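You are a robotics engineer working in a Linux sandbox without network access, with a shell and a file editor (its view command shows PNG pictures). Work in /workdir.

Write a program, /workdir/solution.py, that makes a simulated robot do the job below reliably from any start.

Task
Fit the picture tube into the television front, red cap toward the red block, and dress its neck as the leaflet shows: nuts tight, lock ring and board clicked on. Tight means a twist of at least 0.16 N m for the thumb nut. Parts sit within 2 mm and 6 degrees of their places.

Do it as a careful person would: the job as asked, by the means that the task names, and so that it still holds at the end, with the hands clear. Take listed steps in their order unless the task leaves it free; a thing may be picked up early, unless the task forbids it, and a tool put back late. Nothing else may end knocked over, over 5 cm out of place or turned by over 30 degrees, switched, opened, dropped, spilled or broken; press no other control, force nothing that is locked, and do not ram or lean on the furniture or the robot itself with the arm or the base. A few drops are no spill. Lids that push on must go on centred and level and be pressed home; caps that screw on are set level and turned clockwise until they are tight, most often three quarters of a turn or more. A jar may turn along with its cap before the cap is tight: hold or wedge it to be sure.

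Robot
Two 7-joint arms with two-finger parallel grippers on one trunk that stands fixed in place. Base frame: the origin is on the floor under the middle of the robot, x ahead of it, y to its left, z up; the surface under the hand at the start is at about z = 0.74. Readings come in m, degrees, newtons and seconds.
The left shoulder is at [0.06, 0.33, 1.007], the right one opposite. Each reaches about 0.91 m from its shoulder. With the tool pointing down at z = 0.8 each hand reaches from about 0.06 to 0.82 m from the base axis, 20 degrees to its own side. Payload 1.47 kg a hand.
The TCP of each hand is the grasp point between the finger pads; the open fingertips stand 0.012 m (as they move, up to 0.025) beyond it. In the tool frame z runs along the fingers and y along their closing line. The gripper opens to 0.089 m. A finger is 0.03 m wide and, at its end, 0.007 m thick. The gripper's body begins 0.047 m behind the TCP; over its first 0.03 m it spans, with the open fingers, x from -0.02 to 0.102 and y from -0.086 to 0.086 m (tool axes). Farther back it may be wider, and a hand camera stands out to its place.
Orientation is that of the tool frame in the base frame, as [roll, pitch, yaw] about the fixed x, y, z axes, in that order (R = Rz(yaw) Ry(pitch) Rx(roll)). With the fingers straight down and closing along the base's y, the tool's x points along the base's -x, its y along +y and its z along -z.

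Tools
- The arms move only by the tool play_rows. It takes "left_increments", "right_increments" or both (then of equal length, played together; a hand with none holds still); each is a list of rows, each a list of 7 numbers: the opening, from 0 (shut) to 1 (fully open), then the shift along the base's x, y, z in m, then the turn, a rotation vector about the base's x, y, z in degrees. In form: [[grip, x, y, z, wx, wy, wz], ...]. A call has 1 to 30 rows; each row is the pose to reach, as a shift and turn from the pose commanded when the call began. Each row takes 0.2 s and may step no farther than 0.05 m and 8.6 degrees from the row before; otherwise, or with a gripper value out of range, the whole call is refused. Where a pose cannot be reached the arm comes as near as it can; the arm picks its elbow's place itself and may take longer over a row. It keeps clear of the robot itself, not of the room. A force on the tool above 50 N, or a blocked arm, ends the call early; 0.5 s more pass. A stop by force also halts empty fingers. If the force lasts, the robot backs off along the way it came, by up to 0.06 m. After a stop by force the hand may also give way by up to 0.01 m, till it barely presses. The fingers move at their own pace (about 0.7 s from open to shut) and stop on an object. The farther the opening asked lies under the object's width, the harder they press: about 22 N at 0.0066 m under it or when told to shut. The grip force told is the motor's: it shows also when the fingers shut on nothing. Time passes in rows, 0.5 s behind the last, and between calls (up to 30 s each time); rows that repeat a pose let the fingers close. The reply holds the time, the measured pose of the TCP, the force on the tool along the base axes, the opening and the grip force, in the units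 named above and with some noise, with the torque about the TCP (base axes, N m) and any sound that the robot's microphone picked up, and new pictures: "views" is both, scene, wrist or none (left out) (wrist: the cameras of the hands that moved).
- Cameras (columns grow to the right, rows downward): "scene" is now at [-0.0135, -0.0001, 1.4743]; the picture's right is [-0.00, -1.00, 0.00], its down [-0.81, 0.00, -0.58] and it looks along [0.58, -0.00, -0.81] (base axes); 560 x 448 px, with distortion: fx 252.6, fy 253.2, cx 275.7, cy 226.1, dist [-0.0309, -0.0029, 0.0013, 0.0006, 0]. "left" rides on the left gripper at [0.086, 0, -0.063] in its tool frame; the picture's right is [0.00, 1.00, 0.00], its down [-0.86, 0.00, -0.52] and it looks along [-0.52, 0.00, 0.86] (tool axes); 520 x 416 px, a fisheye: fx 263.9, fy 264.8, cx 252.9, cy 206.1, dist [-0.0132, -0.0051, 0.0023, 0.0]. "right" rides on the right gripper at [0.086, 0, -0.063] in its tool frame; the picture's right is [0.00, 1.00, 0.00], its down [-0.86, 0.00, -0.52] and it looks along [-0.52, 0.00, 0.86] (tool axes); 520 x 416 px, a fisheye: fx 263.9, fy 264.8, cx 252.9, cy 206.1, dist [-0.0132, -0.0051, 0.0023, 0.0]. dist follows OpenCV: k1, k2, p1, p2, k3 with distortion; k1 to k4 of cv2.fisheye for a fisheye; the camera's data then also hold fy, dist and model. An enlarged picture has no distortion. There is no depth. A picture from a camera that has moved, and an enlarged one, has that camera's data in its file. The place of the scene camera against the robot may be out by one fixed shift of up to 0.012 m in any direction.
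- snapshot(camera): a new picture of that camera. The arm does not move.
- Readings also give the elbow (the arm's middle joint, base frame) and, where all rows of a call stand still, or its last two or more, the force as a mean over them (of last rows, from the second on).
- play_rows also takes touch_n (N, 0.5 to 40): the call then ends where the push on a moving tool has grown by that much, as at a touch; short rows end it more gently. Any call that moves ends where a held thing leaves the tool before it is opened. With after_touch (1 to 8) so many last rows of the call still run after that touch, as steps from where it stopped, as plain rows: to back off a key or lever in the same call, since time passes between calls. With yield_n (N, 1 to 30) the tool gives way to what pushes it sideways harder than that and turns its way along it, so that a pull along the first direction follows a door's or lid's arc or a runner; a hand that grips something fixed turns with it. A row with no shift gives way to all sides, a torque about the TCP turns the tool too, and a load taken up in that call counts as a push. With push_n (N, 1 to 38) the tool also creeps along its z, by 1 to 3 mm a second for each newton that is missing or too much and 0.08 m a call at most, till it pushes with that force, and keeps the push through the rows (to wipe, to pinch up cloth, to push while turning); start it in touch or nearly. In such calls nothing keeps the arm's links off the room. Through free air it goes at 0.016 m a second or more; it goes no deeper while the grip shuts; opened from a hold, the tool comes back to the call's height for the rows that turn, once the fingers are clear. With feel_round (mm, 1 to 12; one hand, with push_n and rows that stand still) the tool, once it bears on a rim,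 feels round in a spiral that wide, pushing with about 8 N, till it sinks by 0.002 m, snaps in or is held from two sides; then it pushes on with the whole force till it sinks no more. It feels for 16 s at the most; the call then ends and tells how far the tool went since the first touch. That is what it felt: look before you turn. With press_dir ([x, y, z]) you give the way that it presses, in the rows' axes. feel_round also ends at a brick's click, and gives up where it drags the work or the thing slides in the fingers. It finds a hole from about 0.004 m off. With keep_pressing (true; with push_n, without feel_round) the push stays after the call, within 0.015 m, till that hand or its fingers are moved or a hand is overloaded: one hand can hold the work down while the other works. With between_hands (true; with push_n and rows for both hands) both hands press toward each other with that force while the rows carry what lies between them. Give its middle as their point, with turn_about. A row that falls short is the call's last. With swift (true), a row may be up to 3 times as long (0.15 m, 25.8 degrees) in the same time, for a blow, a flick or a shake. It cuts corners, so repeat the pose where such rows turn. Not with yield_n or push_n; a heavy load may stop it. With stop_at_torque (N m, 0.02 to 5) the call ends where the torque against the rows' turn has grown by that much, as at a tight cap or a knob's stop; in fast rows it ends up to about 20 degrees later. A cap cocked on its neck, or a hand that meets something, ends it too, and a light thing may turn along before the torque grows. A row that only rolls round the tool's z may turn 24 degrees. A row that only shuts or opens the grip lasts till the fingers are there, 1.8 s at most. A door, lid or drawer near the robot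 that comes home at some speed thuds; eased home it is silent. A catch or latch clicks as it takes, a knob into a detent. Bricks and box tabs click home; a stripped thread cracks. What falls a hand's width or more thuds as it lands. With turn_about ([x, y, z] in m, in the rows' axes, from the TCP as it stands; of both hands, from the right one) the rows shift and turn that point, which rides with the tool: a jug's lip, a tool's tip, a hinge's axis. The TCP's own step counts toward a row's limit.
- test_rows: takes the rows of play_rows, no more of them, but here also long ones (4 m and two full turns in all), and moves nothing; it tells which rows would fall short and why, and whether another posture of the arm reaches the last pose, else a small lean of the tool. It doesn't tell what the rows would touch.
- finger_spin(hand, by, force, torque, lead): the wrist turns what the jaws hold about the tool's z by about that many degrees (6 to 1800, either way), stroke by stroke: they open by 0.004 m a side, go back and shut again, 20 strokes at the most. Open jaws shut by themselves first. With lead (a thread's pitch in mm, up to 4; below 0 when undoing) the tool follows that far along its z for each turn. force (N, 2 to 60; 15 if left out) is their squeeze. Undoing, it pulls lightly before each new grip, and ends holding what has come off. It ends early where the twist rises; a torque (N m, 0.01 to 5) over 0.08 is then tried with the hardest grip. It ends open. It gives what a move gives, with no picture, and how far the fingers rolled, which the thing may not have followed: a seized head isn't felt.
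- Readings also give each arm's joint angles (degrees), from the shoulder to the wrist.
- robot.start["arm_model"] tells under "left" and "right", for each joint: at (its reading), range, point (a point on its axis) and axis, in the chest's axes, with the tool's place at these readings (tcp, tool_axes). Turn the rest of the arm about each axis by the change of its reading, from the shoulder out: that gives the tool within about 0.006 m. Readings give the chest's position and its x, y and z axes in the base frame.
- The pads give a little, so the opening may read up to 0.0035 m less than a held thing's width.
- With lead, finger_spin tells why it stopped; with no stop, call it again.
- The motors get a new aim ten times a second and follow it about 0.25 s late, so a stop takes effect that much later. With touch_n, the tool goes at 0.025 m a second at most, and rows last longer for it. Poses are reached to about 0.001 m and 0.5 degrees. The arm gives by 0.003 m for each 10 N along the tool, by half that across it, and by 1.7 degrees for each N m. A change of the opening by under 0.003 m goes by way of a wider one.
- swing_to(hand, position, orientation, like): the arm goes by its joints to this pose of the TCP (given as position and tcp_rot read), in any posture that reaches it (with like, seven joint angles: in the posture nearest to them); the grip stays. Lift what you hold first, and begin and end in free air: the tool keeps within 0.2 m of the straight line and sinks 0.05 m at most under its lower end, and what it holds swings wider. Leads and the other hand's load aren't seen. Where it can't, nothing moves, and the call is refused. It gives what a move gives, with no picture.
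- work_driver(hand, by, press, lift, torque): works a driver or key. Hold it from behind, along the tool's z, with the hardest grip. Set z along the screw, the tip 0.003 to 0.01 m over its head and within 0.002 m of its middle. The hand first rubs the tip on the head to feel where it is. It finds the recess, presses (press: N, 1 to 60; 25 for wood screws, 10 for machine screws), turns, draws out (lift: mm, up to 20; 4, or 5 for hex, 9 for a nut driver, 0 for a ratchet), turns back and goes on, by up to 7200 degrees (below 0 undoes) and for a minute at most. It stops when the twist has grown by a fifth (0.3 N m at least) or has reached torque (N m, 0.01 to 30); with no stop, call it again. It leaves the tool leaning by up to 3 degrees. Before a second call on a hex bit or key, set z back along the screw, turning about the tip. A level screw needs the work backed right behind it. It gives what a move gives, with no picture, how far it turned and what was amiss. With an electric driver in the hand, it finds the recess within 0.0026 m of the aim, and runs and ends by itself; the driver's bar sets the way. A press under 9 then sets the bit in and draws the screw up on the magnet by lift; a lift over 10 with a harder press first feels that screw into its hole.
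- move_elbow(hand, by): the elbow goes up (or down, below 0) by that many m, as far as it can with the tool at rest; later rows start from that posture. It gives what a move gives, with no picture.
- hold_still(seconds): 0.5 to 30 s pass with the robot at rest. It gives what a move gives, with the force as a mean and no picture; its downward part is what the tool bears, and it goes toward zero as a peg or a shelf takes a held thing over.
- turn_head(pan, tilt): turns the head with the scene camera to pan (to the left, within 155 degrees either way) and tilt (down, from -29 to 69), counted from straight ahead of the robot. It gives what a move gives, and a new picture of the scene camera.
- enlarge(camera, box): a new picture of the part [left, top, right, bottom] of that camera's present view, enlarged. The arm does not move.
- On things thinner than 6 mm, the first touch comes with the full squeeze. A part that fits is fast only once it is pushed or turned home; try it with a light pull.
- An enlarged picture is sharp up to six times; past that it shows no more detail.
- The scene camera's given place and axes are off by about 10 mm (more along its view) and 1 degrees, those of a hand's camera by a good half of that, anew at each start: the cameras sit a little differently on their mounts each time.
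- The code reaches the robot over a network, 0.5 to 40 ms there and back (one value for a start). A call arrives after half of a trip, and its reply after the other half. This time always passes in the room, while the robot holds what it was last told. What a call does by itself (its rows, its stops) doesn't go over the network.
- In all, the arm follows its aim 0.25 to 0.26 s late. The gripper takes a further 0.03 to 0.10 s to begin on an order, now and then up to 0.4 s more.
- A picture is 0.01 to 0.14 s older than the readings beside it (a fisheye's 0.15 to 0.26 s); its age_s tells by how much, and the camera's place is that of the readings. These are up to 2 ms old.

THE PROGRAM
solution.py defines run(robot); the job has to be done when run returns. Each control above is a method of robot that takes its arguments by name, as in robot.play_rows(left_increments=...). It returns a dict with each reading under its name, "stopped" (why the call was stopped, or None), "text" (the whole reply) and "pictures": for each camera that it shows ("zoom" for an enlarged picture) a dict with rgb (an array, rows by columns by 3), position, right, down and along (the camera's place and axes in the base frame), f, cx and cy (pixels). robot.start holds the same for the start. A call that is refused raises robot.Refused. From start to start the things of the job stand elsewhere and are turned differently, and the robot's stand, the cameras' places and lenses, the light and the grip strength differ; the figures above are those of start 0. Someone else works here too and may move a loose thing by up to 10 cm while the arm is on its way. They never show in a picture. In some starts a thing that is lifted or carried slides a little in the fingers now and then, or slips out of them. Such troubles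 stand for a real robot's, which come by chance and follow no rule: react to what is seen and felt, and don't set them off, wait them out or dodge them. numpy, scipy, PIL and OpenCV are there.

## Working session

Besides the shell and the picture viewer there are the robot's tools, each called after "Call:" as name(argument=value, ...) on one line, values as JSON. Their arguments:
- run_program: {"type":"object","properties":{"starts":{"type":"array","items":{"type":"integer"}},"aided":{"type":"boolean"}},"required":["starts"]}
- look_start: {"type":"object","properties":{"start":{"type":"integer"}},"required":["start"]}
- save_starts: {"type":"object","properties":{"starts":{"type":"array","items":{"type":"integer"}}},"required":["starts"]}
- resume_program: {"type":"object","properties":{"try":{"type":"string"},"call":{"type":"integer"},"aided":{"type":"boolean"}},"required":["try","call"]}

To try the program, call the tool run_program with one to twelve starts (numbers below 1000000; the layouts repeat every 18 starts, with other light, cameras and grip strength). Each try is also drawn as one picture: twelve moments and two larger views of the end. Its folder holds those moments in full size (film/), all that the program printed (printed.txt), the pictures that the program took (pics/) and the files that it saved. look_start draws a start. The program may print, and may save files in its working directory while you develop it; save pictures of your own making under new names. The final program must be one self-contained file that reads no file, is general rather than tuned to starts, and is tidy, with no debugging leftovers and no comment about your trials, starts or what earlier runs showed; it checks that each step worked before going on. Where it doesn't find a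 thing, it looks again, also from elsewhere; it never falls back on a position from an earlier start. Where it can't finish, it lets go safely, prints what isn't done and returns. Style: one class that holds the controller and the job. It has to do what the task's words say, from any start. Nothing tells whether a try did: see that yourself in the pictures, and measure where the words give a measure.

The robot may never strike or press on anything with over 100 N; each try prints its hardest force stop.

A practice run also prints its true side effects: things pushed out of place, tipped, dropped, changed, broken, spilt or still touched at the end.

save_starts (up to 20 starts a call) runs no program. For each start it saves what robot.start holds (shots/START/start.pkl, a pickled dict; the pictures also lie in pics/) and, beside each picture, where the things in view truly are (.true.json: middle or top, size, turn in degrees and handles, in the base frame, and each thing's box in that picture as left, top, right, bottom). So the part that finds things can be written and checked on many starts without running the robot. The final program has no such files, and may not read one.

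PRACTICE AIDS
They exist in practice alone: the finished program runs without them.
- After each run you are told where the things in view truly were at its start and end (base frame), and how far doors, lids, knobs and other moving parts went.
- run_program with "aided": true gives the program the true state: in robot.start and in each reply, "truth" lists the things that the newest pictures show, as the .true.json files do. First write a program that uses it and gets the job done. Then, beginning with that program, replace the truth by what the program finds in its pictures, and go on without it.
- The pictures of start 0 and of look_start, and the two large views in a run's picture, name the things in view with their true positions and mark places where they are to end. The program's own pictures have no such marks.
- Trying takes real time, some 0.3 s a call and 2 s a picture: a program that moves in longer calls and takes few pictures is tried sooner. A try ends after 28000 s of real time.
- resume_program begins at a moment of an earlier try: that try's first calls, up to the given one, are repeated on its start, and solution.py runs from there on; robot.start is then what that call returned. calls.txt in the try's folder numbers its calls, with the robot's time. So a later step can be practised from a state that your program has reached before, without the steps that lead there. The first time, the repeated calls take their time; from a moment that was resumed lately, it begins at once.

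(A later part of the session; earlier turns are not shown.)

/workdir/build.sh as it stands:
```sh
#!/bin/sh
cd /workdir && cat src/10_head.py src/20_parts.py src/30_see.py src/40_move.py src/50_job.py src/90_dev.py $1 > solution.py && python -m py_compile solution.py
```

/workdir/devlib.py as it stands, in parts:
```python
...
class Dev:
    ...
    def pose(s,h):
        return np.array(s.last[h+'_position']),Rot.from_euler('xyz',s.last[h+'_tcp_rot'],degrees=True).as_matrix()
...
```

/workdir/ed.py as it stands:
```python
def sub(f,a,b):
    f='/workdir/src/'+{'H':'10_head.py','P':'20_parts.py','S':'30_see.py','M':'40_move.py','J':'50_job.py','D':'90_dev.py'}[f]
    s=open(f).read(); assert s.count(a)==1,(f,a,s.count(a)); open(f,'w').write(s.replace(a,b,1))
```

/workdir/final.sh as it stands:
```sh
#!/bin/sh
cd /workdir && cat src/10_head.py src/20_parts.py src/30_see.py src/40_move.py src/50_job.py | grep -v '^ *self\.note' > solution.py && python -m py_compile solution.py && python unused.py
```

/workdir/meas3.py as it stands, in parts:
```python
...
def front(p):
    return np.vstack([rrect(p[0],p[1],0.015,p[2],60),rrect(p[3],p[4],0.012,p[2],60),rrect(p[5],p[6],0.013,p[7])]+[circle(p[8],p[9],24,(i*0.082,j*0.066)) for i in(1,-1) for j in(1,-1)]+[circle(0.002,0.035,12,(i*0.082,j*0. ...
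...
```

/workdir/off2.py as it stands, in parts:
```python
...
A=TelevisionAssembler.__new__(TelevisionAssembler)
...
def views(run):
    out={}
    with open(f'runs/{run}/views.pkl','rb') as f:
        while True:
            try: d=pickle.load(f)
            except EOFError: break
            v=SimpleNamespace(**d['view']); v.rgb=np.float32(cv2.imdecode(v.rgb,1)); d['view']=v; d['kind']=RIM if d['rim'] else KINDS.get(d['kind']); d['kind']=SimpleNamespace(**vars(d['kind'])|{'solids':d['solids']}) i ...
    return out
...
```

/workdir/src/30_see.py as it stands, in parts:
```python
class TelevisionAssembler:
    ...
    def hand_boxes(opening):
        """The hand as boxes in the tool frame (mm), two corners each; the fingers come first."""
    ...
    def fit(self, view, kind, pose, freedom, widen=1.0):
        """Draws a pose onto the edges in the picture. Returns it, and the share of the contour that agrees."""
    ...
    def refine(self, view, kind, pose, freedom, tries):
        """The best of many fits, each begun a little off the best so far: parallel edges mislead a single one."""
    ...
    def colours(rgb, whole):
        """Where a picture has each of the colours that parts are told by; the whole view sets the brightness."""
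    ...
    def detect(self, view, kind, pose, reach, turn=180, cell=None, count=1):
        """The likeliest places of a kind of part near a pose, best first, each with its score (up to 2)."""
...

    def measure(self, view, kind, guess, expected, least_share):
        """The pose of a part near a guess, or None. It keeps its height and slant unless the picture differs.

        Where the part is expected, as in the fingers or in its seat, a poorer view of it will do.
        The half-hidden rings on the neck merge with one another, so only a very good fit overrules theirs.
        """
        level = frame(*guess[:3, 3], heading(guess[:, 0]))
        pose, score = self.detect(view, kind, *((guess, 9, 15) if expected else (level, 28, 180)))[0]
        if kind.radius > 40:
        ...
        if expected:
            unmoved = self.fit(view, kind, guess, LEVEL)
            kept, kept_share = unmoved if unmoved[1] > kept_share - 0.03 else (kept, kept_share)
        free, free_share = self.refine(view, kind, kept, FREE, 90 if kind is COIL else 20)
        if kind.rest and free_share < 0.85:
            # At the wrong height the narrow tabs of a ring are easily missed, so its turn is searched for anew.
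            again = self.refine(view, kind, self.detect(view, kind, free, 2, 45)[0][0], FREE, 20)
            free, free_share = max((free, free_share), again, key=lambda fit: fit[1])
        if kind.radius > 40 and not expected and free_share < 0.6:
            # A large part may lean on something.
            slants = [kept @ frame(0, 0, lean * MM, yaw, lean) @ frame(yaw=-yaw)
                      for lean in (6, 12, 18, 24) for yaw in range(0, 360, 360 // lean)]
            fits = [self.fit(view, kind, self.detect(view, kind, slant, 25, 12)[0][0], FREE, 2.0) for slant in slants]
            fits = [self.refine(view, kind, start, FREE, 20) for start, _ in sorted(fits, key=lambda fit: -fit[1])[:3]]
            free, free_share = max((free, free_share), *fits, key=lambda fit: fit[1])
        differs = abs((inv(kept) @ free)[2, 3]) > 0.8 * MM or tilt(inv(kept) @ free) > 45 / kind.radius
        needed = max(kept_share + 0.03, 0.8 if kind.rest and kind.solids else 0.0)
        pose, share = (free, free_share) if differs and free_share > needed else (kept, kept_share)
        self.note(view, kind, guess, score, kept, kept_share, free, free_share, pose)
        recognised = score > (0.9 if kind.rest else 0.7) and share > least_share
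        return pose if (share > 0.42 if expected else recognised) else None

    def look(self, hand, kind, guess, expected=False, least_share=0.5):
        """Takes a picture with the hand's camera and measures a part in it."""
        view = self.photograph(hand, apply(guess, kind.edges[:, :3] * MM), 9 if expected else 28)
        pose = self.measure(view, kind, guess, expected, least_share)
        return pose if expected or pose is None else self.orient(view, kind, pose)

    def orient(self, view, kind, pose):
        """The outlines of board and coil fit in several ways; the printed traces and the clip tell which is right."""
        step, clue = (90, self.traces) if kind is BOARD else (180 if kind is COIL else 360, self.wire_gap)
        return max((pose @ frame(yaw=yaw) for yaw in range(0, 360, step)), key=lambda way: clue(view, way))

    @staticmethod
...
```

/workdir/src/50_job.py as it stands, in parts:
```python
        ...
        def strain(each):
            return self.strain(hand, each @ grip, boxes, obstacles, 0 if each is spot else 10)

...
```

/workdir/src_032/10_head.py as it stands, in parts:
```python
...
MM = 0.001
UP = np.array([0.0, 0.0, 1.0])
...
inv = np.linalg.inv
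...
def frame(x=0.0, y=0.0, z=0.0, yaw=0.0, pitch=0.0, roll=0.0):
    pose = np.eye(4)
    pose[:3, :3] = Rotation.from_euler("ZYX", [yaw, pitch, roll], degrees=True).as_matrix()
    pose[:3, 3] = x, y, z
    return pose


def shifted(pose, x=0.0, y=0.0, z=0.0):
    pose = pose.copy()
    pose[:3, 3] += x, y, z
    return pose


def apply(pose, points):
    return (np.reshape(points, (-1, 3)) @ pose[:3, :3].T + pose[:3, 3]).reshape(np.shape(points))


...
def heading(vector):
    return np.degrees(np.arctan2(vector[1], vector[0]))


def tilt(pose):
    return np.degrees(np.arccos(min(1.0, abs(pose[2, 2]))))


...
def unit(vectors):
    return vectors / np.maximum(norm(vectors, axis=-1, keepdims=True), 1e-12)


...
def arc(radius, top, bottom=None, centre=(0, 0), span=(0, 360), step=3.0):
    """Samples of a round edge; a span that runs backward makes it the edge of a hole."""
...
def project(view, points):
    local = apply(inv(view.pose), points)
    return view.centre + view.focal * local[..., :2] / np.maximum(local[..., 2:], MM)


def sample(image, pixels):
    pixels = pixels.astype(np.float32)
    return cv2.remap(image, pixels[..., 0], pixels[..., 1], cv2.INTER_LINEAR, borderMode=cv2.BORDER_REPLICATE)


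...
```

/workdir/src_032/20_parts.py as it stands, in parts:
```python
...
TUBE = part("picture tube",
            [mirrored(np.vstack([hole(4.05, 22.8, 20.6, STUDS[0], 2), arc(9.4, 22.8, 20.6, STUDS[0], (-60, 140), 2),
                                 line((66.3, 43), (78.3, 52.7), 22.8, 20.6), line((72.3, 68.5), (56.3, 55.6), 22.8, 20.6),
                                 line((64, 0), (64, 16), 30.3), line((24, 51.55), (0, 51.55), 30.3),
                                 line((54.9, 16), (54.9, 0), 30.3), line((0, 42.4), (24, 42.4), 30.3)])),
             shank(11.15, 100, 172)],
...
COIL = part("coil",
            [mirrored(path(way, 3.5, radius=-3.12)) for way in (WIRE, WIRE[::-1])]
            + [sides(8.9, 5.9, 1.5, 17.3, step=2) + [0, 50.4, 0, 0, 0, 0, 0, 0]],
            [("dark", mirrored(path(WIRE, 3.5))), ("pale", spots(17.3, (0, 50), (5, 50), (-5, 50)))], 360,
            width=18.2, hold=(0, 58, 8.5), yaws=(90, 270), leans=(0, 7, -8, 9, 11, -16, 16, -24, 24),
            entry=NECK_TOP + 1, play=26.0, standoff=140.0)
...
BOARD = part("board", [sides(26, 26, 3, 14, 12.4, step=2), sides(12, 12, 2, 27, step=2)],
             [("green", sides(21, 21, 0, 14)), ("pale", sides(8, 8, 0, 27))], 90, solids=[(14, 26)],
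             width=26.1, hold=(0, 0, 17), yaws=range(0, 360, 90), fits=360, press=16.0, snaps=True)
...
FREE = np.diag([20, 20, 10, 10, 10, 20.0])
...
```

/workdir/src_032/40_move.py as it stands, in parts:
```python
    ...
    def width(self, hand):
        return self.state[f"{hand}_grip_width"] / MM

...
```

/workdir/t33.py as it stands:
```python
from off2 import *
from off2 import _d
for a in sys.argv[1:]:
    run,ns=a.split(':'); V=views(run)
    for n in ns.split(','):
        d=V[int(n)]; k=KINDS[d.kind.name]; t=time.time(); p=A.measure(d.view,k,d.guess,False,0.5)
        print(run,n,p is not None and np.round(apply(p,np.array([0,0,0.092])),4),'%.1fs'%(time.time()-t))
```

Call:
run_program(starts=[0,1,5,13,15,16], aided=true)

```text
start 0: the program ran to its end; ended at 743 s after 383 calls; force stops 0; side effects: none; picture: runs/037_start0/film.png
truly, at the start (base frame, m): television front middle [0.448, 0.053, 0.764], turned 86.0 degrees; picture tube middle [0.477, 0.294, 0.839], turned -89.0 degrees; degaussing coil middle [0.567, -0.338, 0.755], turned -153.0 degrees; deflection yoke middle [0.517, -0.2, 0.781], turned 149.0 degrees; purple magnet ring middle [0.338, -0.223, 0.756], turned 1.0 degrees; purple magnet ring middle [0.413, -0.292, 0.756], turned 1.0 degrees; red magnet ring middle [0.412, -0.152, 0.756], turned 1.0 degrees; red magnet ring middle [0.338, -0.293, 0.756], turned 1.0 degrees; blue magnet ring middle [0.414, -0.362, 0.756], turned 1.0 degrees; blue magnet ring middle [0.337, -0.153, 0.756], turned 1.0 degrees; spacer ring middle [0.413, -0.222, 0.756], turned -89.0 degrees; thumb nut middle [0.349, 0.373, 0.757], turned 25.0 degrees; thumb nut middle [0.332, 0.322, 0.757], turned -89.0 degrees; thumb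 nut middle [0.333, 0.262, 0.757], turned -89.0 degrees; thumb nut middle [0.333, 0.202, 0.757], turned -89.0 degrees; lock ring middle [0.329, -0.374, 0.753], turned 170.0 degrees
truly, at the end (base frame, m): television front middle [0.446, 0.052, 0.764], turned 87.0 degrees; picture tube middle [0.445, 0.051, 0.843], turned 87.0 degrees; degaussing coil middle [0.567, -0.338, 0.755], turned -153.0 degrees; deflection yoke middle [0.517, -0.2, 0.781], turned 149.0 degrees; purple magnet ring middle [0.338, -0.223, 0.756], turned 1.0 degrees; purple magnet ring middle [0.413, -0.292, 0.756], turned 1.0 degrees; red magnet ring middle [0.412, -0.152, 0.756], turned 1.0 degrees; red magnet ring middle [0.338, -0.293, 0.756], turned 1.0 degrees; blue magnet ring middle [0.414, -0.362, 0.756], turned 1.0 degrees; blue magnet ring middle [0.337, -0.153, 0.756], turned 1.0 degrees; spacer ring middle [0.413, -0.222, 0.756], turned -89.0 degrees; thumb nut middle [0.349, 0.373, 0.757], turned 25.0 degrees; thumb nut middle [0.332, 0.322, 0.757], turned -89.0 degrees; thumb nut middle [0.333, 0.262, 0.757], turned -89.0 degrees; thumb nut middle [0.333, 0.202, 0.757], turned -89.0 degrees; lock ring middle [0.329, -0.374, 0.753], turned 170.0 degrees
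Stopped: enough. Not done: board.

start 1: the program ran to its end; ended at 378 s after 211 calls; force stops 0; side effects: none; picture: runs/037_start1/film.png
truly, at the start (base frame, m): television front middle [0.565, 0.015, 0.764], turned -90.0 degrees; picture tube middle [0.585, 0.275, 0.839], turned -90.0 degrees; degaussing coil middle [0.651, -0.388, 0.755], turned -147.0 degrees; deflection yoke middle [0.679, -0.166, 0.781], turned 174.0 degrees; purple magnet ring middle [0.44, -0.24, 0.756], turned 0.0 degrees; purple magnet ring middle [0.515, -0.31, 0.756], turned 0.0 degrees; red magnet ring middle [0.515, -0.17, 0.756], turned 0.0 degrees; red magnet ring middle [0.44, -0.31, 0.756], turned 0.0 degrees; blue magnet ring middle [0.515, -0.38, 0.756], turned 0.0 degrees; blue magnet ring middle [0.44, -0.17, 0.756], turned 0.0 degrees; spacer ring middle [0.515, -0.24, 0.756], turned -90.0 degrees; thumb nut middle [0.423, 0.355, 0.757], turned 41.0 degrees; thumb nut middle [0.44, 0.305, 0.757], turned -90.0 degrees; thumb nut middle [0.438, 0.259, 0.757], turned -81.0 degrees; thumb nut middle [0.44, 0.185, 0.757], turned -90.0 degrees; lock ring middle [0.44, -0.38, 0.753], turned -90.0 degrees
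truly, at the end (base frame, m): television front middle [0.565, 0.015, 0.764], turned -90.0 degrees; picture tube middle [0.566, 0.014, 0.843], turned -90.0 degrees; degaussing coil middle [0.651, -0.388, 0.755], turned -147.0 degrees; deflection yoke middle [0.679, -0.166, 0.781], turned 174.0 degrees; purple magnet ring middle [0.44, -0.24, 0.756], turned 0.0 degrees; purple magnet ring middle [0.515, -0.31, 0.756], turned 0.0 degrees; red magnet ring middle [0.515, -0.17, 0.756], turned 0.0 degrees; red magnet ring middle [0.44, -0.31, 0.756], turned 0.0 degrees; blue magnet ring middle [0.515, -0.38, 0.756], turned 0.0 degrees; blue magnet ring middle [0.44, -0.17, 0.756], turned 0.0 degrees; spacer ring middle [0.515, -0.24, 0.756], turned -90.0 degrees; thumb nut middle [0.423, 0.355, 0.757], turned 41.0 degrees; thumb nut middle [0.44, 0.305, 0.757], turned -90.0 degrees; thumb nut middle [0.438, 0.259, 0.757], turned -81.0 degrees; thumb nut middle [0.44, 0.185, 0.757], turned -90.0 degrees; lock ring middle [0.44, -0.38, 0.753], turned -90.0 degrees
The television is assembled.

start 5: the program ran to its end; ended at 153 s after 68 calls; force stops 3, the hardest at 63 N; side effects: none; picture: runs/037_start5/film.png
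truly, at the start (base frame, m): television front middle [0.515, 0.165, 0.764], turned -90.0 degrees; picture tube middle [0.527, 0.407, 0.839], turned -76.0 degrees; degaussing coil middle [0.65, -0.23, 0.754], turned -117.0 degrees; deflection yoke middle [0.574, -0.015, 0.781], turned -54.0 degrees; purple magnet ring middle [0.39, -0.09, 0.756], turned 0.0 degrees; purple magnet ring middle [0.465, -0.16, 0.756], turned 0.0 degrees; red magnet ring middle [0.465, -0.02, 0.756], turned 0.0 degrees; red magnet ring middle [0.39, -0.16, 0.756], turned 0.0 degrees; blue magnet ring middle [0.465, -0.23, 0.756], turned 0.0 degrees; blue magnet ring middle [0.39, -0.02, 0.756], turned 0.0 degrees; spacer ring middle [0.465, -0.09, 0.756], turned -90.0 degrees; thumb nut middle [0.381, 0.505, 0.757], turned -68.0 degrees; thumb nut middle [0.39, 0.455, 0.757], turned -90.0 degrees; thumb nut middle [0.39, 0.395, 0.757], turned -90.0 degrees; thumb nut middle [0.39, 0.335, 0.757], turned -90.0 degrees; lock ring middle [0.39, -0.23, 0.753], turned -90.0 degrees
truly, at the end (base frame, m): television front middle [0.515, 0.165, 0.764], turned -90.0 degrees; picture tube middle [0.542, 0.393, 0.839], turned 58.0 degrees; degaussing coil middle [0.65, -0.23, 0.754], turned -117.0 degrees; deflection yoke middle [0.574, -0.015, 0.781], turned -54.0 degrees; purple magnet ring middle [0.39, -0.09, 0.756], turned 0.0 degrees; purple magnet ring middle [0.465, -0.16, 0.756], turned 0.0 degrees; red magnet ring middle [0.465, -0.02, 0.756], turned 0.0 degrees; red magnet ring middle [0.39, -0.16, 0.756], turned 0.0 degrees; blue magnet ring middle [0.465, -0.23, 0.756], turned 0.0 degrees; blue magnet ring middle [0.39, -0.02, 0.756], turned 0.0 degrees; spacer ring middle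 [0.465, -0.09, 0.756], turned -90.0 degrees; thumb nut middle [0.381, 0.505, 0.757], turned -68.0 degrees; thumb nut middle [0.39, 0.455, 0.757], turned -90.0 degrees; thumb nut middle [0.39, 0.395, 0.757], turned -90.0 degrees; thumb nut middle [0.39, 0.335, 0.757], turned -90.0 degrees; lock ring middle [0.39, -0.23, 0.753], turned -90.0 degrees
Stopped: there is no room to put the picture tube down. Not done: picture tube, board.

start 13: the program ran to its end; ended at 320 s after 177 calls; force stops 0; side effects: none; picture: runs/037_start13/film.png
truly, at the start (base frame, m): television front middle [0.479, 0.168, 0.764], turned -116.0 degrees; picture tube middle [0.485, 0.425, 0.839], turned -90.0 degrees; degaussing coil middle [0.615, -0.244, 0.753], turned -158.0 degrees; deflection yoke middle [0.498, -0.064, 0.781], turned -156.0 degrees; purple magnet ring middle [0.34, -0.09, 0.756], turned 0.0 degrees; purple magnet ring middle [0.415, -0.16, 0.756], turned 0.0 degrees; red magnet ring middle [0.415, -0.02, 0.756], turned 0.0 degrees; red magnet ring middle [0.34, -0.16, 0.756], turned 0.0 degrees; blue magnet ring middle [0.415, -0.23, 0.756], turned 0.0 degrees; blue magnet ring middle [0.34, -0.02, 0.756], turned 0.0 degrees; spacer ring middle [0.415, -0.09, 0.756], turned -90.0 degrees; thumb nut middle [0.34, 0.515, 0.757], turned -90.0 degrees; thumb nut middle [0.34, 0.455, 0.757], turned -90.0 degrees; thumb nut middle [0.34, 0.395, 0.757], turned -90.0 degrees; thumb nut middle [0.34, 0.335, 0.757], turned -90.0 degrees; lock ring middle [0.34, -0.23, 0.753], turned -90.0 degrees
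truly, at the end (base frame, m): television front middle [0.479, 0.168, 0.764], turned -116.0 degrees; picture tube middle [0.492, 0.204, 0.853], turned -119.0 degrees; degaussing coil middle [0.615, -0.244, 0.753], turned -158.0 degrees; deflection yoke middle [0.498, -0.064, 0.781], turned -156.0 degrees; purple magnet ring middle [0.34, -0.09, 0.756], turned 0.0 degrees; purple magnet ring middle [0.415, -0.16, 0.756], turned 0.0 degrees; red magnet ring middle [0.415, -0.02, 0.756], turned 0.0 degrees; red magnet ring middle [0.34, -0.16, 0.756], turned 0.0 degrees; blue magnet ring middle [0.415, -0.23, 0.756], turned 0.0 degrees; blue magnet ring middle [0.34, -0.02, 0.756], turned 0.0 degrees; spacer ring middle [0.415, -0.09, 0.756], turned -90.0 degrees; thumb nut middle [0.34, 0.515, 0.757], turned -90.0 degrees; thumb nut middle [0.34, 0.455, 0.757], turned -90.0 degrees; thumb nut middle [0.34, 0.395, 0.757], turned -90.0 degrees; thumb nut middle [0.34, 0.335, 0.757], turned -90.0 degrees; lock ring middle [0.34, -0.23, 0.753], turned -90.0 degrees
Stopped: the picture tube is not to be found within reach. Not done: picture tube, board.

start 15: the program ran to its end; ended at 530 s after 325 calls; force stops 0; side effects: none; picture: runs/037_start15/film.png
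truly, at the start (base frame, m): television front middle [0.495, 0.059, 0.764], turned 58.0 degrees; picture tube middle [0.535, 0.325, 0.839], turned -90.0 degrees; degaussing coil middle [0.582, -0.33, 0.755], turned 73.0 degrees; deflection yoke middle [0.563, -0.142, 0.781], turned -166.0 degrees; purple magnet ring middle [0.39, -0.19, 0.756], turned 0.0 degrees; purple magnet ring middle [0.465, -0.26, 0.756], turned 0.0 degrees; red magnet ring middle [0.465, -0.12, 0.756], turned 0.0 degrees; red magnet ring middle [0.39, -0.26, 0.756], turned 0.0 degrees; blue magnet ring middle [0.465, -0.33, 0.756], turned 0.0 degrees; blue magnet ring middle [0.39, -0.12, 0.756], turned 0.0 degrees; spacer ring middle [0.465, -0.19, 0.756], turned -90.0 degrees; thumb nut middle [0.39, 0.415, 0.757], turned -90.0 degrees; thumb nut middle [0.39, 0.355, 0.757], turned -90.0 degrees; thumb nut middle [0.37, 0.308, 0.757], turned -125.0 degrees; thumb nut middle [0.379, 0.253, 0.757], turned -35.0 degrees; lock ring middle [0.39, -0.33, 0.753], turned -90.0 degrees
truly, at the end (base frame, m): television front middle [0.495, 0.059, 0.764], turned 58.0 degrees; picture tube middle [0.496, 0.059, 0.843], turned 58.0 degrees; degaussing coil middle [0.582, -0.33, 0.755], turned 73.0 degrees; deflection yoke middle [0.563, -0.142, 0.781], turned -166.0 degrees; purple magnet ring middle [0.39, -0.19, 0.756], turned 0.0 degrees; purple magnet ring middle [0.465, -0.26, 0.756], turned 0.0 degrees; red magnet ring middle [0.465, -0.12, 0.756], turned 0.0 degrees; red magnet ring middle [0.39, -0.26, 0.756], turned 0.0 degrees; blue magnet ring middle [0.465, -0.33, 0.756], turned 0.0 degrees; blue magnet ring middle [0.39, -0.12, 0.756], turned 0.0 degrees; spacer ring middle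 [0.465, -0.19, 0.756], turned -90.0 degrees; thumb nut middle [0.39, 0.415, 0.757], turned -90.0 degrees; thumb nut middle [0.39, 0.355, 0.757], turned -90.0 degrees; thumb nut middle [0.37, 0.308, 0.757], turned -125.0 degrees; thumb nut middle [0.379, 0.253, 0.757], turned -35.0 degrees; lock ring middle [0.39, -0.33, 0.753], turned -90.0 degrees
Stopped: the board is not to be found within reach. Not done: board.

start 16: the program ran to its end; ended at 472 s after 260 calls; force stops 0; side effects: none; picture: runs/037_start16/film.png
truly, at the start (base frame, m): television front middle [0.452, 0.101, 0.764], turned 135.0 degrees; picture tube middle [0.501, 0.364, 0.839], turned -162.0 degrees; degaussing coil middle [0.572, -0.249, 0.755], turned 145.0 degrees; deflection yoke middle [0.535, -0.1, 0.781], turned -90.0 degrees; purple magnet ring middle [0.34, -0.14, 0.756], turned 0.0 degrees; purple magnet ring middle [0.415, -0.21, 0.756], turned 0.0 degrees; red magnet ring middle [0.415, -0.07, 0.756], turned 0.0 degrees; red magnet ring middle [0.34, -0.21, 0.756], turned 0.0 degrees; blue magnet ring middle [0.415, -0.28, 0.756], turned 0.0 degrees; blue magnet ring middle [0.34, -0.07, 0.756], turned 0.0 degrees; spacer ring middle [0.415, -0.14, 0.756], turned -90.0 degrees; thumb nut middle [0.34, 0.465, 0.757], turned -90.0 degrees; thumb nut middle [0.328, 0.405, 0.757], turned -150.0 degrees; thumb nut middle [0.32, 0.346, 0.757], turned 152.0 degrees; thumb nut middle [0.34, 0.285, 0.757], turned -90.0 degrees; lock ring middle [0.34, -0.28, 0.753], turned -90.0 degrees
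truly, at the end (base frame, m): television front middle [0.452, 0.101, 0.764], turned 136.0 degrees; picture tube middle [0.452, 0.1, 0.843], turned 135.0 degrees; degaussing coil middle [0.572, -0.249, 0.755], turned 145.0 degrees; deflection yoke middle [0.535, -0.1, 0.781], turned -90.0 degrees; purple magnet ring middle [0.34, -0.14, 0.756], turned 0.0 degrees; purple magnet ring middle [0.415, -0.21, 0.756], turned 0.0 degrees; red magnet ring middle [0.415, -0.07, 0.756], turned 0.0 degrees; red magnet ring middle [0.34, -0.21, 0.756], turned 0.0 degrees; blue magnet ring middle [0.415, -0.28, 0.756], turned 0.0 degrees; blue magnet ring middle [0.34, -0.07, 0.756], turned 0.0 degrees; spacer ring middle [0.415, -0.14, 0.756], turned -90.0 degrees; thumb nut middle [0.34, 0.465, 0.757], turned -90.0 degrees; thumb nut middle [0.328, 0.405, 0.757], turned -150.0 degrees; thumb nut middle [0.32, 0.346, 0.757], turned 152.0 degrees; thumb nut middle [0.34, 0.285, 0.757], turned -90.0 degrees; lock ring middle [0.34, -0.28, 0.753], turned -90.0 degrees
Stopped: the board is not to be found within reach. Not done: board.
```

```bash
cd /workdir && f(){ awk -v a=$2 -v b=$3 '$1>=a && $1<=b' runs/037_start$1/log.txt | grep -v "elbow\|television\|plan \|set_down\|set down\|load change" | sed -e 's/ kept ([^)]*)/ k/; s/ free ([^)]*)/ f/; s/ M \[[^]]*\]//; s/ err \[[^]]*\]//' | cut -c1-${4:-125}; }; echo == 5; f 5 100 200 175; echo == 13; f 13 100 200 | grep -v '!!' | head -9; for s in 0 15 16; do echo == $s; t=$(grep "DROPPED board" runs/037_start$s/log.txt | tail -n 1 | awk '{print $1}'); grep -c TURN runs/037_start$s/log.txt; f $s $t 2000 | head -7; done
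```

```text
== 5
 111.9 DROPPED picture tube row 7/15 -86.4 3.8 54.3 y4.9 t0.2 w 12.5
 116.0   !! left n12  at 529.2 414.9 949.8 y13.8 t1.2 F [-5.4, 7.6, 25.7] w 11.5 J 3 2 -13 118 -0 59 4  the arm fell short the arm fell short []
 119.2   !! left n16  at 524.4 390.6 948.7 y89.4 t1.8 F [-0.5, -1.3, -2.0] w 12.2 J 4 0 -12 120 2 59 80  stopped in row 14 (left hand): the force on the tool passed its limit 
 125.5   !! left n29  at 524.4 402.7 949.0 y-90.0 t0.7 F [-10.3, -0.1, 24.8] w 12.2 J 1 1 -10 119 -0 59 -99  the arm fell short the arm fell short []
 129.2   !! left n18  at 527.1 395.2 949.0 y-0.4 t2.5 F [-1.9, 0.3, -4.7] w 11.3 J 2 -0 -11 121 2 57 -10  stopped in row 16 (left hand): the force on the tool passed its limit
 131.6   !! left n9  at 533.0 403.7 948.8 y13.2 t2.2 F [1.6, -8.1, 23.1] w 11.3 J 2 1 -11 119 1 57 4  the arm fell short the arm fell short []
 134.8   !! left n16  at 521.7 410.8 950.1 y91.0 t0.8 F [-0.6, 1.1, -1.8] w 11.8 J 2 1 -12 119 1 60 80  stopped in row 14 (left hand): the force on the tool passed its limit a
 141.2   !! left n29  at 525.3 399.0 948.8 y-89.9 t0.5 F [-10.5, 0.2, 24.7] w 11.6 J 1 1 -9 119 0 60 -98  the arm fell short the arm fell short []
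 145.3   !! left n18  at 530.3 393.1 947.4 y-1.0 t3.9 F [-3.7, -9.8, 45.8] w 12.0 J 2 -0 -10 122 2 55 -10  the arm fell short the arm fell short []
 153.1 end; cpu 9
== 13
 110.8 DROPPED picture tube row 8/15 -49.4 -23.9 55.4 y5.7 t0.3 w 0.2
 119.9   search picture tube 1.02 498 225 | 0.85 345 -161 | 0.70 422 15 | 0.44 603 -233 | 0.30 336 168 | 0.27 431 584
 125.0   see#12 picture tube sc 1.10 k 0.19 f 0.99 FREE @ 470.0 229.7 766.4 y-119.1 t22.0
 131.1   see#13 picture tube sc 0.76 k 0.26 f 0.99 FREE @ 469.8 230.4 766.4 y61.0 t21.9
 139.4   see#14 picture tube sc 1.06 k 0.24 f 0.95 FREE @ 470.1 230.7 766.4 y-119.0 t22.0
 146.1   see#15 picture tube sc 1.12 k 0.22 f 0.95 FREE @ 469.9 230.4 766.4 y-119.0 t21.8
 155.8   search picture tube 1.06 498 225 | 0.71 321 -195 | 0.64 345 -4 | 0.43 603 -238 | 0.36 336 168 | 0.27 450 584
 161.9   see#16 picture tube sc 1.11 k 0.17 f 0.99 FREE @ 470.1 230.4 766.2 y-119.0 t22.0
 168.4   see#17 picture tube sc 0.77 k 0.29 f 1.00 FREE @ 469.9 230.5 766.2 y61.0 t22.0
== 0
4
 523.6 DROPPED board row 14/20 18.4 -1.3 218.3 y0.6 t0.6 w 0.0
 596.8   search board 0.90 392 131 | 0.81 465 -31
 603.9   see#27 board sc 0.75 k 0.42 f 0.55 FREE @ 394.0 132.0 748.9 y-4.2 t2.5
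 610.2   see#28 board sc 0.83 k 0.39 f 0.47 FREE @ 387.5 134.5 746.8 y174.7 t7.0
 617.0   search board 0.80 465 -31 | 0.76 526 -204 | 0.59 393 130
 624.4   see#29 board sc 0.72 k 0.21 f 0.39 FREE @ 469.7 -55.5 769.6 y27.4 t16.3
 632.2   search board 0.76 526 -204 | 0.59 393 133 | 0.55 465 -31
== 15
0
 414.4 DROPPED board row 12/21 117.0 54.9 219.7 y-7.2 t0.3 w 0.1
 423.2   search board 0.78 402 28 | 0.77 469 -24
 425.3   search board 0.78 402 28 | 0.77 469 -24
 460.0   search board 1.24 566 159 | 1.01 569 163 | 0.84 590 94 | 0.82 430 5 | 0.81 401 26 | 0.81 484 162
 468.2   see#25 board sc 1.12 k 0.42 f 0.45  @ 563.1 154.9 747.4 y139.4 t0.0
 475.4   search board 0.79 402 28 | 0.78 486 164 | 0.77 469 -24
 477.5   search board 0.79 402 28 | 0.78 486 164 | 0.77 469 -24
== 16
0
 270.5 DROPPED board row 23/32 59.7 -59.2 216.9 y28.0 t0.4 w 0.0
 279.3   search board 1.32 470 201 | 0.82 629 172 | 0.81 467 -5 | 0.81 629 98 | 0.80 347 110 | 0.78 629 22
 288.0   see#23 board sc 0.72 k 0.36 f 0.35  @ 478.9 176.7 746.6 y-17.9 t0.0
 297.0   search board 1.05 468 196 | 0.82 629 172 | 0.81 467 -5 | 0.81 629 98 | 0.80 347 110 | 0.79 629 22
 306.3   see#24 board sc 1.10 k 0.64 f 0.64  @ 470.6 183.8 746.6 y-108.0 t0.0
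 320.5   see#25 board sc 0.74 k 0.36 f 0.40 FREE @ 474.0 173.0 747.0 y162.5 t2.9
 327.4   search board 0.82 629 172 | 0.81 629 98 | 0.81 467 -5 | 0.80 468 196 | 0.80 347 110 | 0.79 629 22
```

```bash
cd /workdir && python off2.py 320 037_start0:27 037_start0:28 037_start15:25 037_start13:13 037_start16:23 037_start16:24 037_start16:25; cat > t34.py <<'E'
from off2 import *
import glob
A.note=lambda *a:None
out=[]
for r in sorted(glob.glob('runs/0[23]*/views.pkl')):
    run=r.split('/')[1]
    if run[:3] not in('029','030','032','034','036'): continue
    for d in views(run).values():
        if d.kind is not None and d.kind.name=='picture tube' and not d.held and d.t<125 and d.pose[2,3]<0.7495:
            az=heading(apply(inv(d.pose),d.view.pose[:3,3]))
            s=[A.detect(d.view,TUBE,d.pose@frame(yaw=y),8,5)[0][1] for y in(0,180)]
            out.append((round(s[0]-s[1],2),round(az),run[4:]))
print(sorted(out))
E
python t34.py
```

```text
[(-0.01, -86, 'start109'), (-0.01, -86, 'start134'), (-0.01, -85, 'start110'), (-0.01, -84, 'start86'), (-0.01, 105, 'start134'), (0.0, -87, 'start100'), (0.0, -86, 'start3'), (-0.0, -83, 'start132'), (-0.0, -82, 'start131'), (0.0, -82, 'start93'), (-0.0, -80, 'start3'), (0.0, 99, 'start102'), (0.01, -95, 'start129'), (0.01, -92, 'start129'), (0.01, -88, 'start83'), (0.01, 71, 'start130'), (0.01, 117, 'start98'), (0.02, 75, 'start3'), (0.02, 114, 'start4'), (0.11, 118, 'start7'), (0.11, 119, 'start132'), (0.12, 58, 'start129'), (0.12, 119, 'start133'), (0.12, 119, 'start7'), (0.12, 121, 'start81'), (0.13, 120, 'start94'), (0.13, 121, 'start103'), (0.13, 121, 'start110'), (0.13, 122, 'start130'), (0.13, 122, 'start131'), (0.14, 121, 'start89'), (0.14, 122, 'start109'), (0.14, 125, 'start13'), (0.16, 122, 'start134'), (0.16, 125,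 'start97'), (0.17, 54, 'start4'), (0.18, 149, 'start86'), (0.19, 146, 'start129'), (0.19, 148, 'start132'), (0.19, 151, 'start100'), (0.2, 146, 'start129'), (0.2, 146, 'start83'), (0.2, 150, 'start110'), (0.2, 151, 'start131'), (0.2, 152, 'start109'), (0.24, 143, 'start0'), (0.24, 154, 'start3'), (0.24, 154, 'start3'), (0.26, 180, 'start106'), (0.29, -180, 'start15'), (0.37, -178, 'start134'), (0.4, -175, 'start105')]
```

View /workdir/pics/m.png

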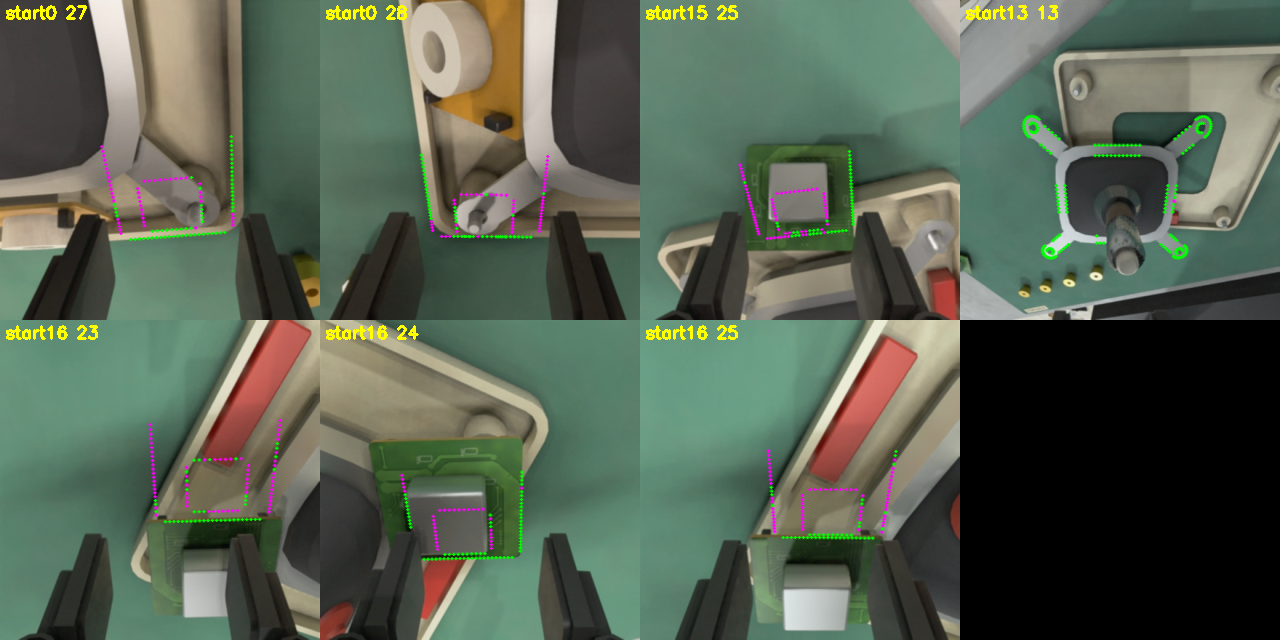

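```bash
cd /workdir && python - <<'E'
from ed import sub
s=open('src/30_see.py').read()
a=s.index("        if kind.radius > 40 and not expected and free_share < 0.6:"); b=s.index("        differs = abs(")
s=s[:a]+'''        if not (kind.tints or expected) and max(kept_share, free_share) < 0.75:
            again = self.leaning(view, kind, frame(*guess[:2, 3], self.front[2, 3], heading(kept[:, 0])))
            free, free_share = again if again[1] > 0.75 else (free, free_share)
'''+s[b:]
open('src/30_see.py','w').write(s)
sub('S','''    def measure(self, view,''','''    def leaning(self, view, kind, pose):
        """The best fit of a part that is seen near a pose, but may lean on something or lie on top of it."""
        sight, fits = view.pose[:3, 3] - pose[:3, 3], []
        for yaw, lean, lift in np.random.default_rng(0).random((120, 3)) * [360, 30, 0.04]:
            slant = shifted(pose, *sight * lift / sight[2]) @ frame(yaw=yaw, pitch=lean) @ frame(yaw=-yaw)
            fits.append(self.fit(view, kind, self.detect(view, kind, slant, 40, 1600 / kind.radius)[0][0], FREE, 2.0))
        fits = [self.refine(view, kind, start, FREE, 30) for start, _ in sorted(fits, key=lambda fit: -fit[1])[:4]]
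        return max(fits, key=lambda fit: fit[1])

    def measure(self, view,''')
sub('S','''        return pose if expected or pose is None else self.orient(view, kind, pose)''','''        return pose if self.load or pose is None else self.orient(view, kind, pose)''')
sub('S','''        """The outlines of board and coil fit in several ways; the printed traces and the clip tell which is right."""
        step, clue = (90, self.traces) if kind is BOARD else (180 if kind is COIL else 360, self.wire_gap)
        return max((pose @ frame(yaw=yaw) for yaw in range(0, 360, step)), key=lambda way: clue(view, way))
''','''        """The outlines of tube, coil and board fit in several ways; cap, clip and traces tell which is right."""
        for other, step, clue in ((TUBE, 180, self.red_cap), (COIL, 180, self.wire_gap), (BOARD, 90, self.traces)):
            if kind is other:
                return max((pose @ frame(yaw=yaw) for yaw in range(0, 360, step)), key=lambda way: clue(view, way))
        return pose

    def red_cap(self, view, pose):
        """How much red shows where a pose has the tube's cap. A cap that does not show is behind the neck."""
        cap = apply(pose, arc(5, 52, centre=(0, -37), step=2)[None, :, :3] * MM)
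        red = self.colours(sample(view.rgb, project(view, cap)), view.rgb)["red"]
        return red.mean() + 0.1 * unit(apply(inv(pose), view.pose[:3, 3])[:2])[1]
''')
E
sed -i 's/^for a in sys.argv/A.front=frame(z=0.747)\nfor a in sys.argv/; s/p is not None and np.round(apply(p,np.array(\[0,0,0.092\])),4)/p is not None and _d(A.orient(d.view,k,p))/' t33.py; python t33.py 036_start0:12,13 037_start13:12,13 037_start15:25 037_start16:23,24,25 037_start0:27,28,29 036_start13:31 036_start15:29 | sed -e 's/ kept ([^)]*)/ k/; s/ free ([^)]*)/ f/' | paste - - | cut -c1-170
cat > t34.py <<'E'
from off2 import *
import glob
A.note=lambda *a:None
out=[];pl=[]
for r in sorted(glob.glob('runs/0[23]*/views.pkl')):
    run=r.split('/')[1]
    if run[:3] not in('029','030','032','034','036'): continue
    for d in views(run).values():
        if d.kind is not None and d.kind.name=='picture tube' and not d.held and tilt(d.pose)<2:
            az=heading(apply(inv(d.pose),d.view.pose[:3,3]))
            s=[A.red_cap(d.view,d.pose@frame(yaw=y)) for y in(0,180)]
            (out if d.pose[2,3]<0.7495 else pl).append((round(float(s[0]-s[1]),2),round(az)))
print(sorted(out)[:22],sorted(out)[-3:]); print(len(pl),sorted(pl)[:5],sorted(pl)[-5:])
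E
python t34.py
```

```text
    picture tube sc 1.09 k 0.21 f 0.92 FREE @ 452.0 155.4 762.3 y169.7 t19.5	036_start0 12 452.0 155.4 762.3 y169.7 t19.5 6.0s
    picture tube sc 1.08 k 0.21 f 0.88 FREE @ 452.2 155.3 762.0 y169.8 t19.7	036_start0 13 452.2 155.3 762.0 y169.8 t19.7 7.0s
    picture tube sc 1.10 k 0.20 f 0.99 FREE @ 469.9 229.7 766.4 y-119.1 t22.0	037_start13 12 469.9 229.7 766.4 y-119.1 t22.0 5.4s
    picture tube sc 0.76 k 0.28 f 0.99 FREE @ 469.8 230.4 766.4 y61.0 t21.9	037_start13 13 469.8 230.4 766.4 y-119.0 t21.9 5.4s
    board sc 1.13 k 0.41 f 0.76 FREE @ 557.8 152.2 757.6 y129.6 t47.7	037_start15 25 557.8 152.2 757.6 y129.6 t47.7 10.4s
    board sc 0.72 k 0.39 f 0.85 FREE @ 448.2 188.8 773.3 y-18.1 t0.9	037_start16 23 448.2 188.8 773.3 y161.9 t0.9 10.3s
    board sc 1.11 k 0.67 f 0.81 FREE @ 446.9 189.2 774.2 y-107.8 t1.0	037_start16 24 446.9 189.2 774.2 y162.2 t1.0 10.5s
    board sc 0.74 k 0.36 f 0.89 FREE @ 448.0 188.8 772.6 y161.8 t0.2	037_start16 25 448.0 188.8 772.6 y161.8 t0.2 10.4s
    board sc 0.75 k 0.39 f 0.55 FREE @ 394.1 132.3 748.5 y-4.3 t2.5	037_start0 27 394.1 132.3 748.5 y175.7 t2.5 10.5s
    board sc 0.83 k 0.41 f 0.47 FREE @ 389.3 133.8 748.8 y174.7 t6.9	037_start0 28 False 10.2s
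    board sc 0.72 k 0.17 f 0.44 FREE @ 471.9 -50.4 761.0 y30.1 t12.3	037_start0 29 False 10.1s
    board sc 1.15 k 0.50 f 0.64 FREE @ 539.2 301.1 748.1 y-139.8 t1.0	036_start13 31 539.2 301.1 748.1 y-49.8 t1.0 10.0s
    board sc 1.17 k 0.50 f 0.66 FREE @ 582.1 199.9 749.1 y-124.0 t5.3	036_start15 29 582.1 199.9 749.1 y146.1 t5.3 10.1s
[(-0.2, -95), (-0.2, -92), (-0.2, -88), (-0.2, -87), (-0.2, -86), (-0.2, -86), (-0.2, -86), (-0.2, -85), (-0.2, -84), (-0.2, -83), (-0.2, -82), (-0.2, -82), (-0.2, -80), (0.19, 75), (0.2, 86), (0.2, 91), (0.2, 99), (0.25, 71), (0.25, 71), (0.29, 122), (0.3, 58), (0.3, 119)] [(0.71, 154), (0.74, 143), (0.74, 146)]
27 [(0.2, 87), (0.2, 91), (0.2, 93), (0.36, 62), (0.36, 62)] [(0.61, -176), (0.62, -179), (0.62, 117), (0.63, 179), (0.66, 152)]
```

```bash
cd /workdir && python - <<'E'
from ed import sub
sub('J',"(thing.pose[:3, 2] if kind is TUBE else UP)","(UP if kind.tints else thing.pose[:3, 2])")
sub('J','''        """Puts the load down at the spot, or else at a free one near where it was."""''','''        """Puts the load down at the spot, or else at a free one near where it was. It may have slid to its very top."""''')
sub('J',"        boxes = self.hand_boxes(self.width(hand) + 16)\n\n        def strain(each)","        boxes, margin = self.hand_boxes(self.width(hand) + 16), max(25, 15 + kind.height - kind.hold[2]) * MM\n\n        def strain(each)")
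sub('J',"shifted(each @ grip, z=0.025), 5))","shifted(each @ grip, z=margin), 5))")
E
awk '/TURN OVER/{a=$1} /TURNED/{print a,$1; exit}' runs/037_start0/log.txt | while read a b; do awk -v a=$a -v b=$b '$1>a && $1<=b' runs/037_start0/moves.txt | sed -e 's/ M \[[^]]*\]//' | cut -c1-150; done; ./build.sh x10.py
```

```text
 324.4 left n19  at 379.6 148.0 1070.4 y-89.8 t0.2 err [-0.4 -2.   0.4] F [0.6, -0.3, -0.1] w 28.0 J 33 -22 -3 121 -1 80 -59  
 330.3 left n27  at 378.8 27.4 1071.3 y62.9 t89.9 err [-1.2 -0.3  1.3] F [0.2, -1.0, -0.8] w 28.0 J 72 -29 -53 149 89 59 -135  
 334.0 right n16  at 380.5 -148.5 1070.7 y90.0 t0.2 err [0.5 1.5 0.7] F [0.3, 0.0, -0.2] w 42.3 J 55 -23 -20 121 -8 81 -53  
 339.9 right n27  at 379.9 -27.3 1069.8 y-50.3 t89.8 err [-0.1  0.4 -0.2] F [0.1, -2.3, -1.0] w 42.3 J 101 -74 -71 154 48 15 -114  
 341.3 right n3  at 379.3 -27.9 1069.7 y-39.3 t89.9 err [-0.7 -0.2 -0.3] F [-0.7, -2.6, -0.1] w 25.9 J 101 -74 -70 154 48 16 -114  
 342.2 left n1  at 379.0 27.3 1071.4 y62.7 t89.8 err [-1.  -0.4  1.4] F [-0.1, 0.6, 0.8] w 41.8 J 72 -29 -53 149 89 59 -135  
 348.1 left n27  at 380.0 150.1 1070.8 y-89.6 t0.2 err [0.  0.1 0.8] F [-0.2, 0.0, 0.2] w 41.8 J 32 -22 -2 122 -1 80 -60  
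 354.1 right n27  at 379.9 -149.3 1071.4 y89.8 t0.1 err [-0.1  0.7  1.4] F [-0.1, 0.3, -0.1] w 25.9 J 53 -23 -19 121 -8 81 -53  
 357.8 left n16  at 300.1 471.3 1069.8 y0.2 t0.2 err [ 0.1  1.3 -0.2] F [-0.2, 0.5, 0.5] w 41.8 J -4 -42 -18 134 -12 87 -16  
 364.0 right n28  at 465.4 254.6 816.5 y179.8 t0.2 err [0.6 0.8 1.5] F [0.1, 0.1, 0.0] w 25.9 J 59 64 -9 43 8 73 -128  
 369.0 right n22 {'touch_n': 3.0} at 464.3 253.8 785.8 y-179.7 t0.2 err [-0.5  0.  -0.2] F [0.4, -0.6, 0.3] w 25.9 J 59 65 -9 47 8 69 -128  stopped in
 369.9 right n1  at 464.3 253.8 785.7 y-179.7 t0.2 err [ 0.   0.  -0.1] F [0.3, -0.2, 0.4] w 42.1 J 59 65 -9 47 8 69 -128  
 372.1 right n8  at 464.8 253.7 842.9 y-179.7 t0.2 err [ 0.5 -0.1  0.1] F [0.5, 0.3, -0.5] w 42.1 J 58 62 -8 42 7 76 -127  
```

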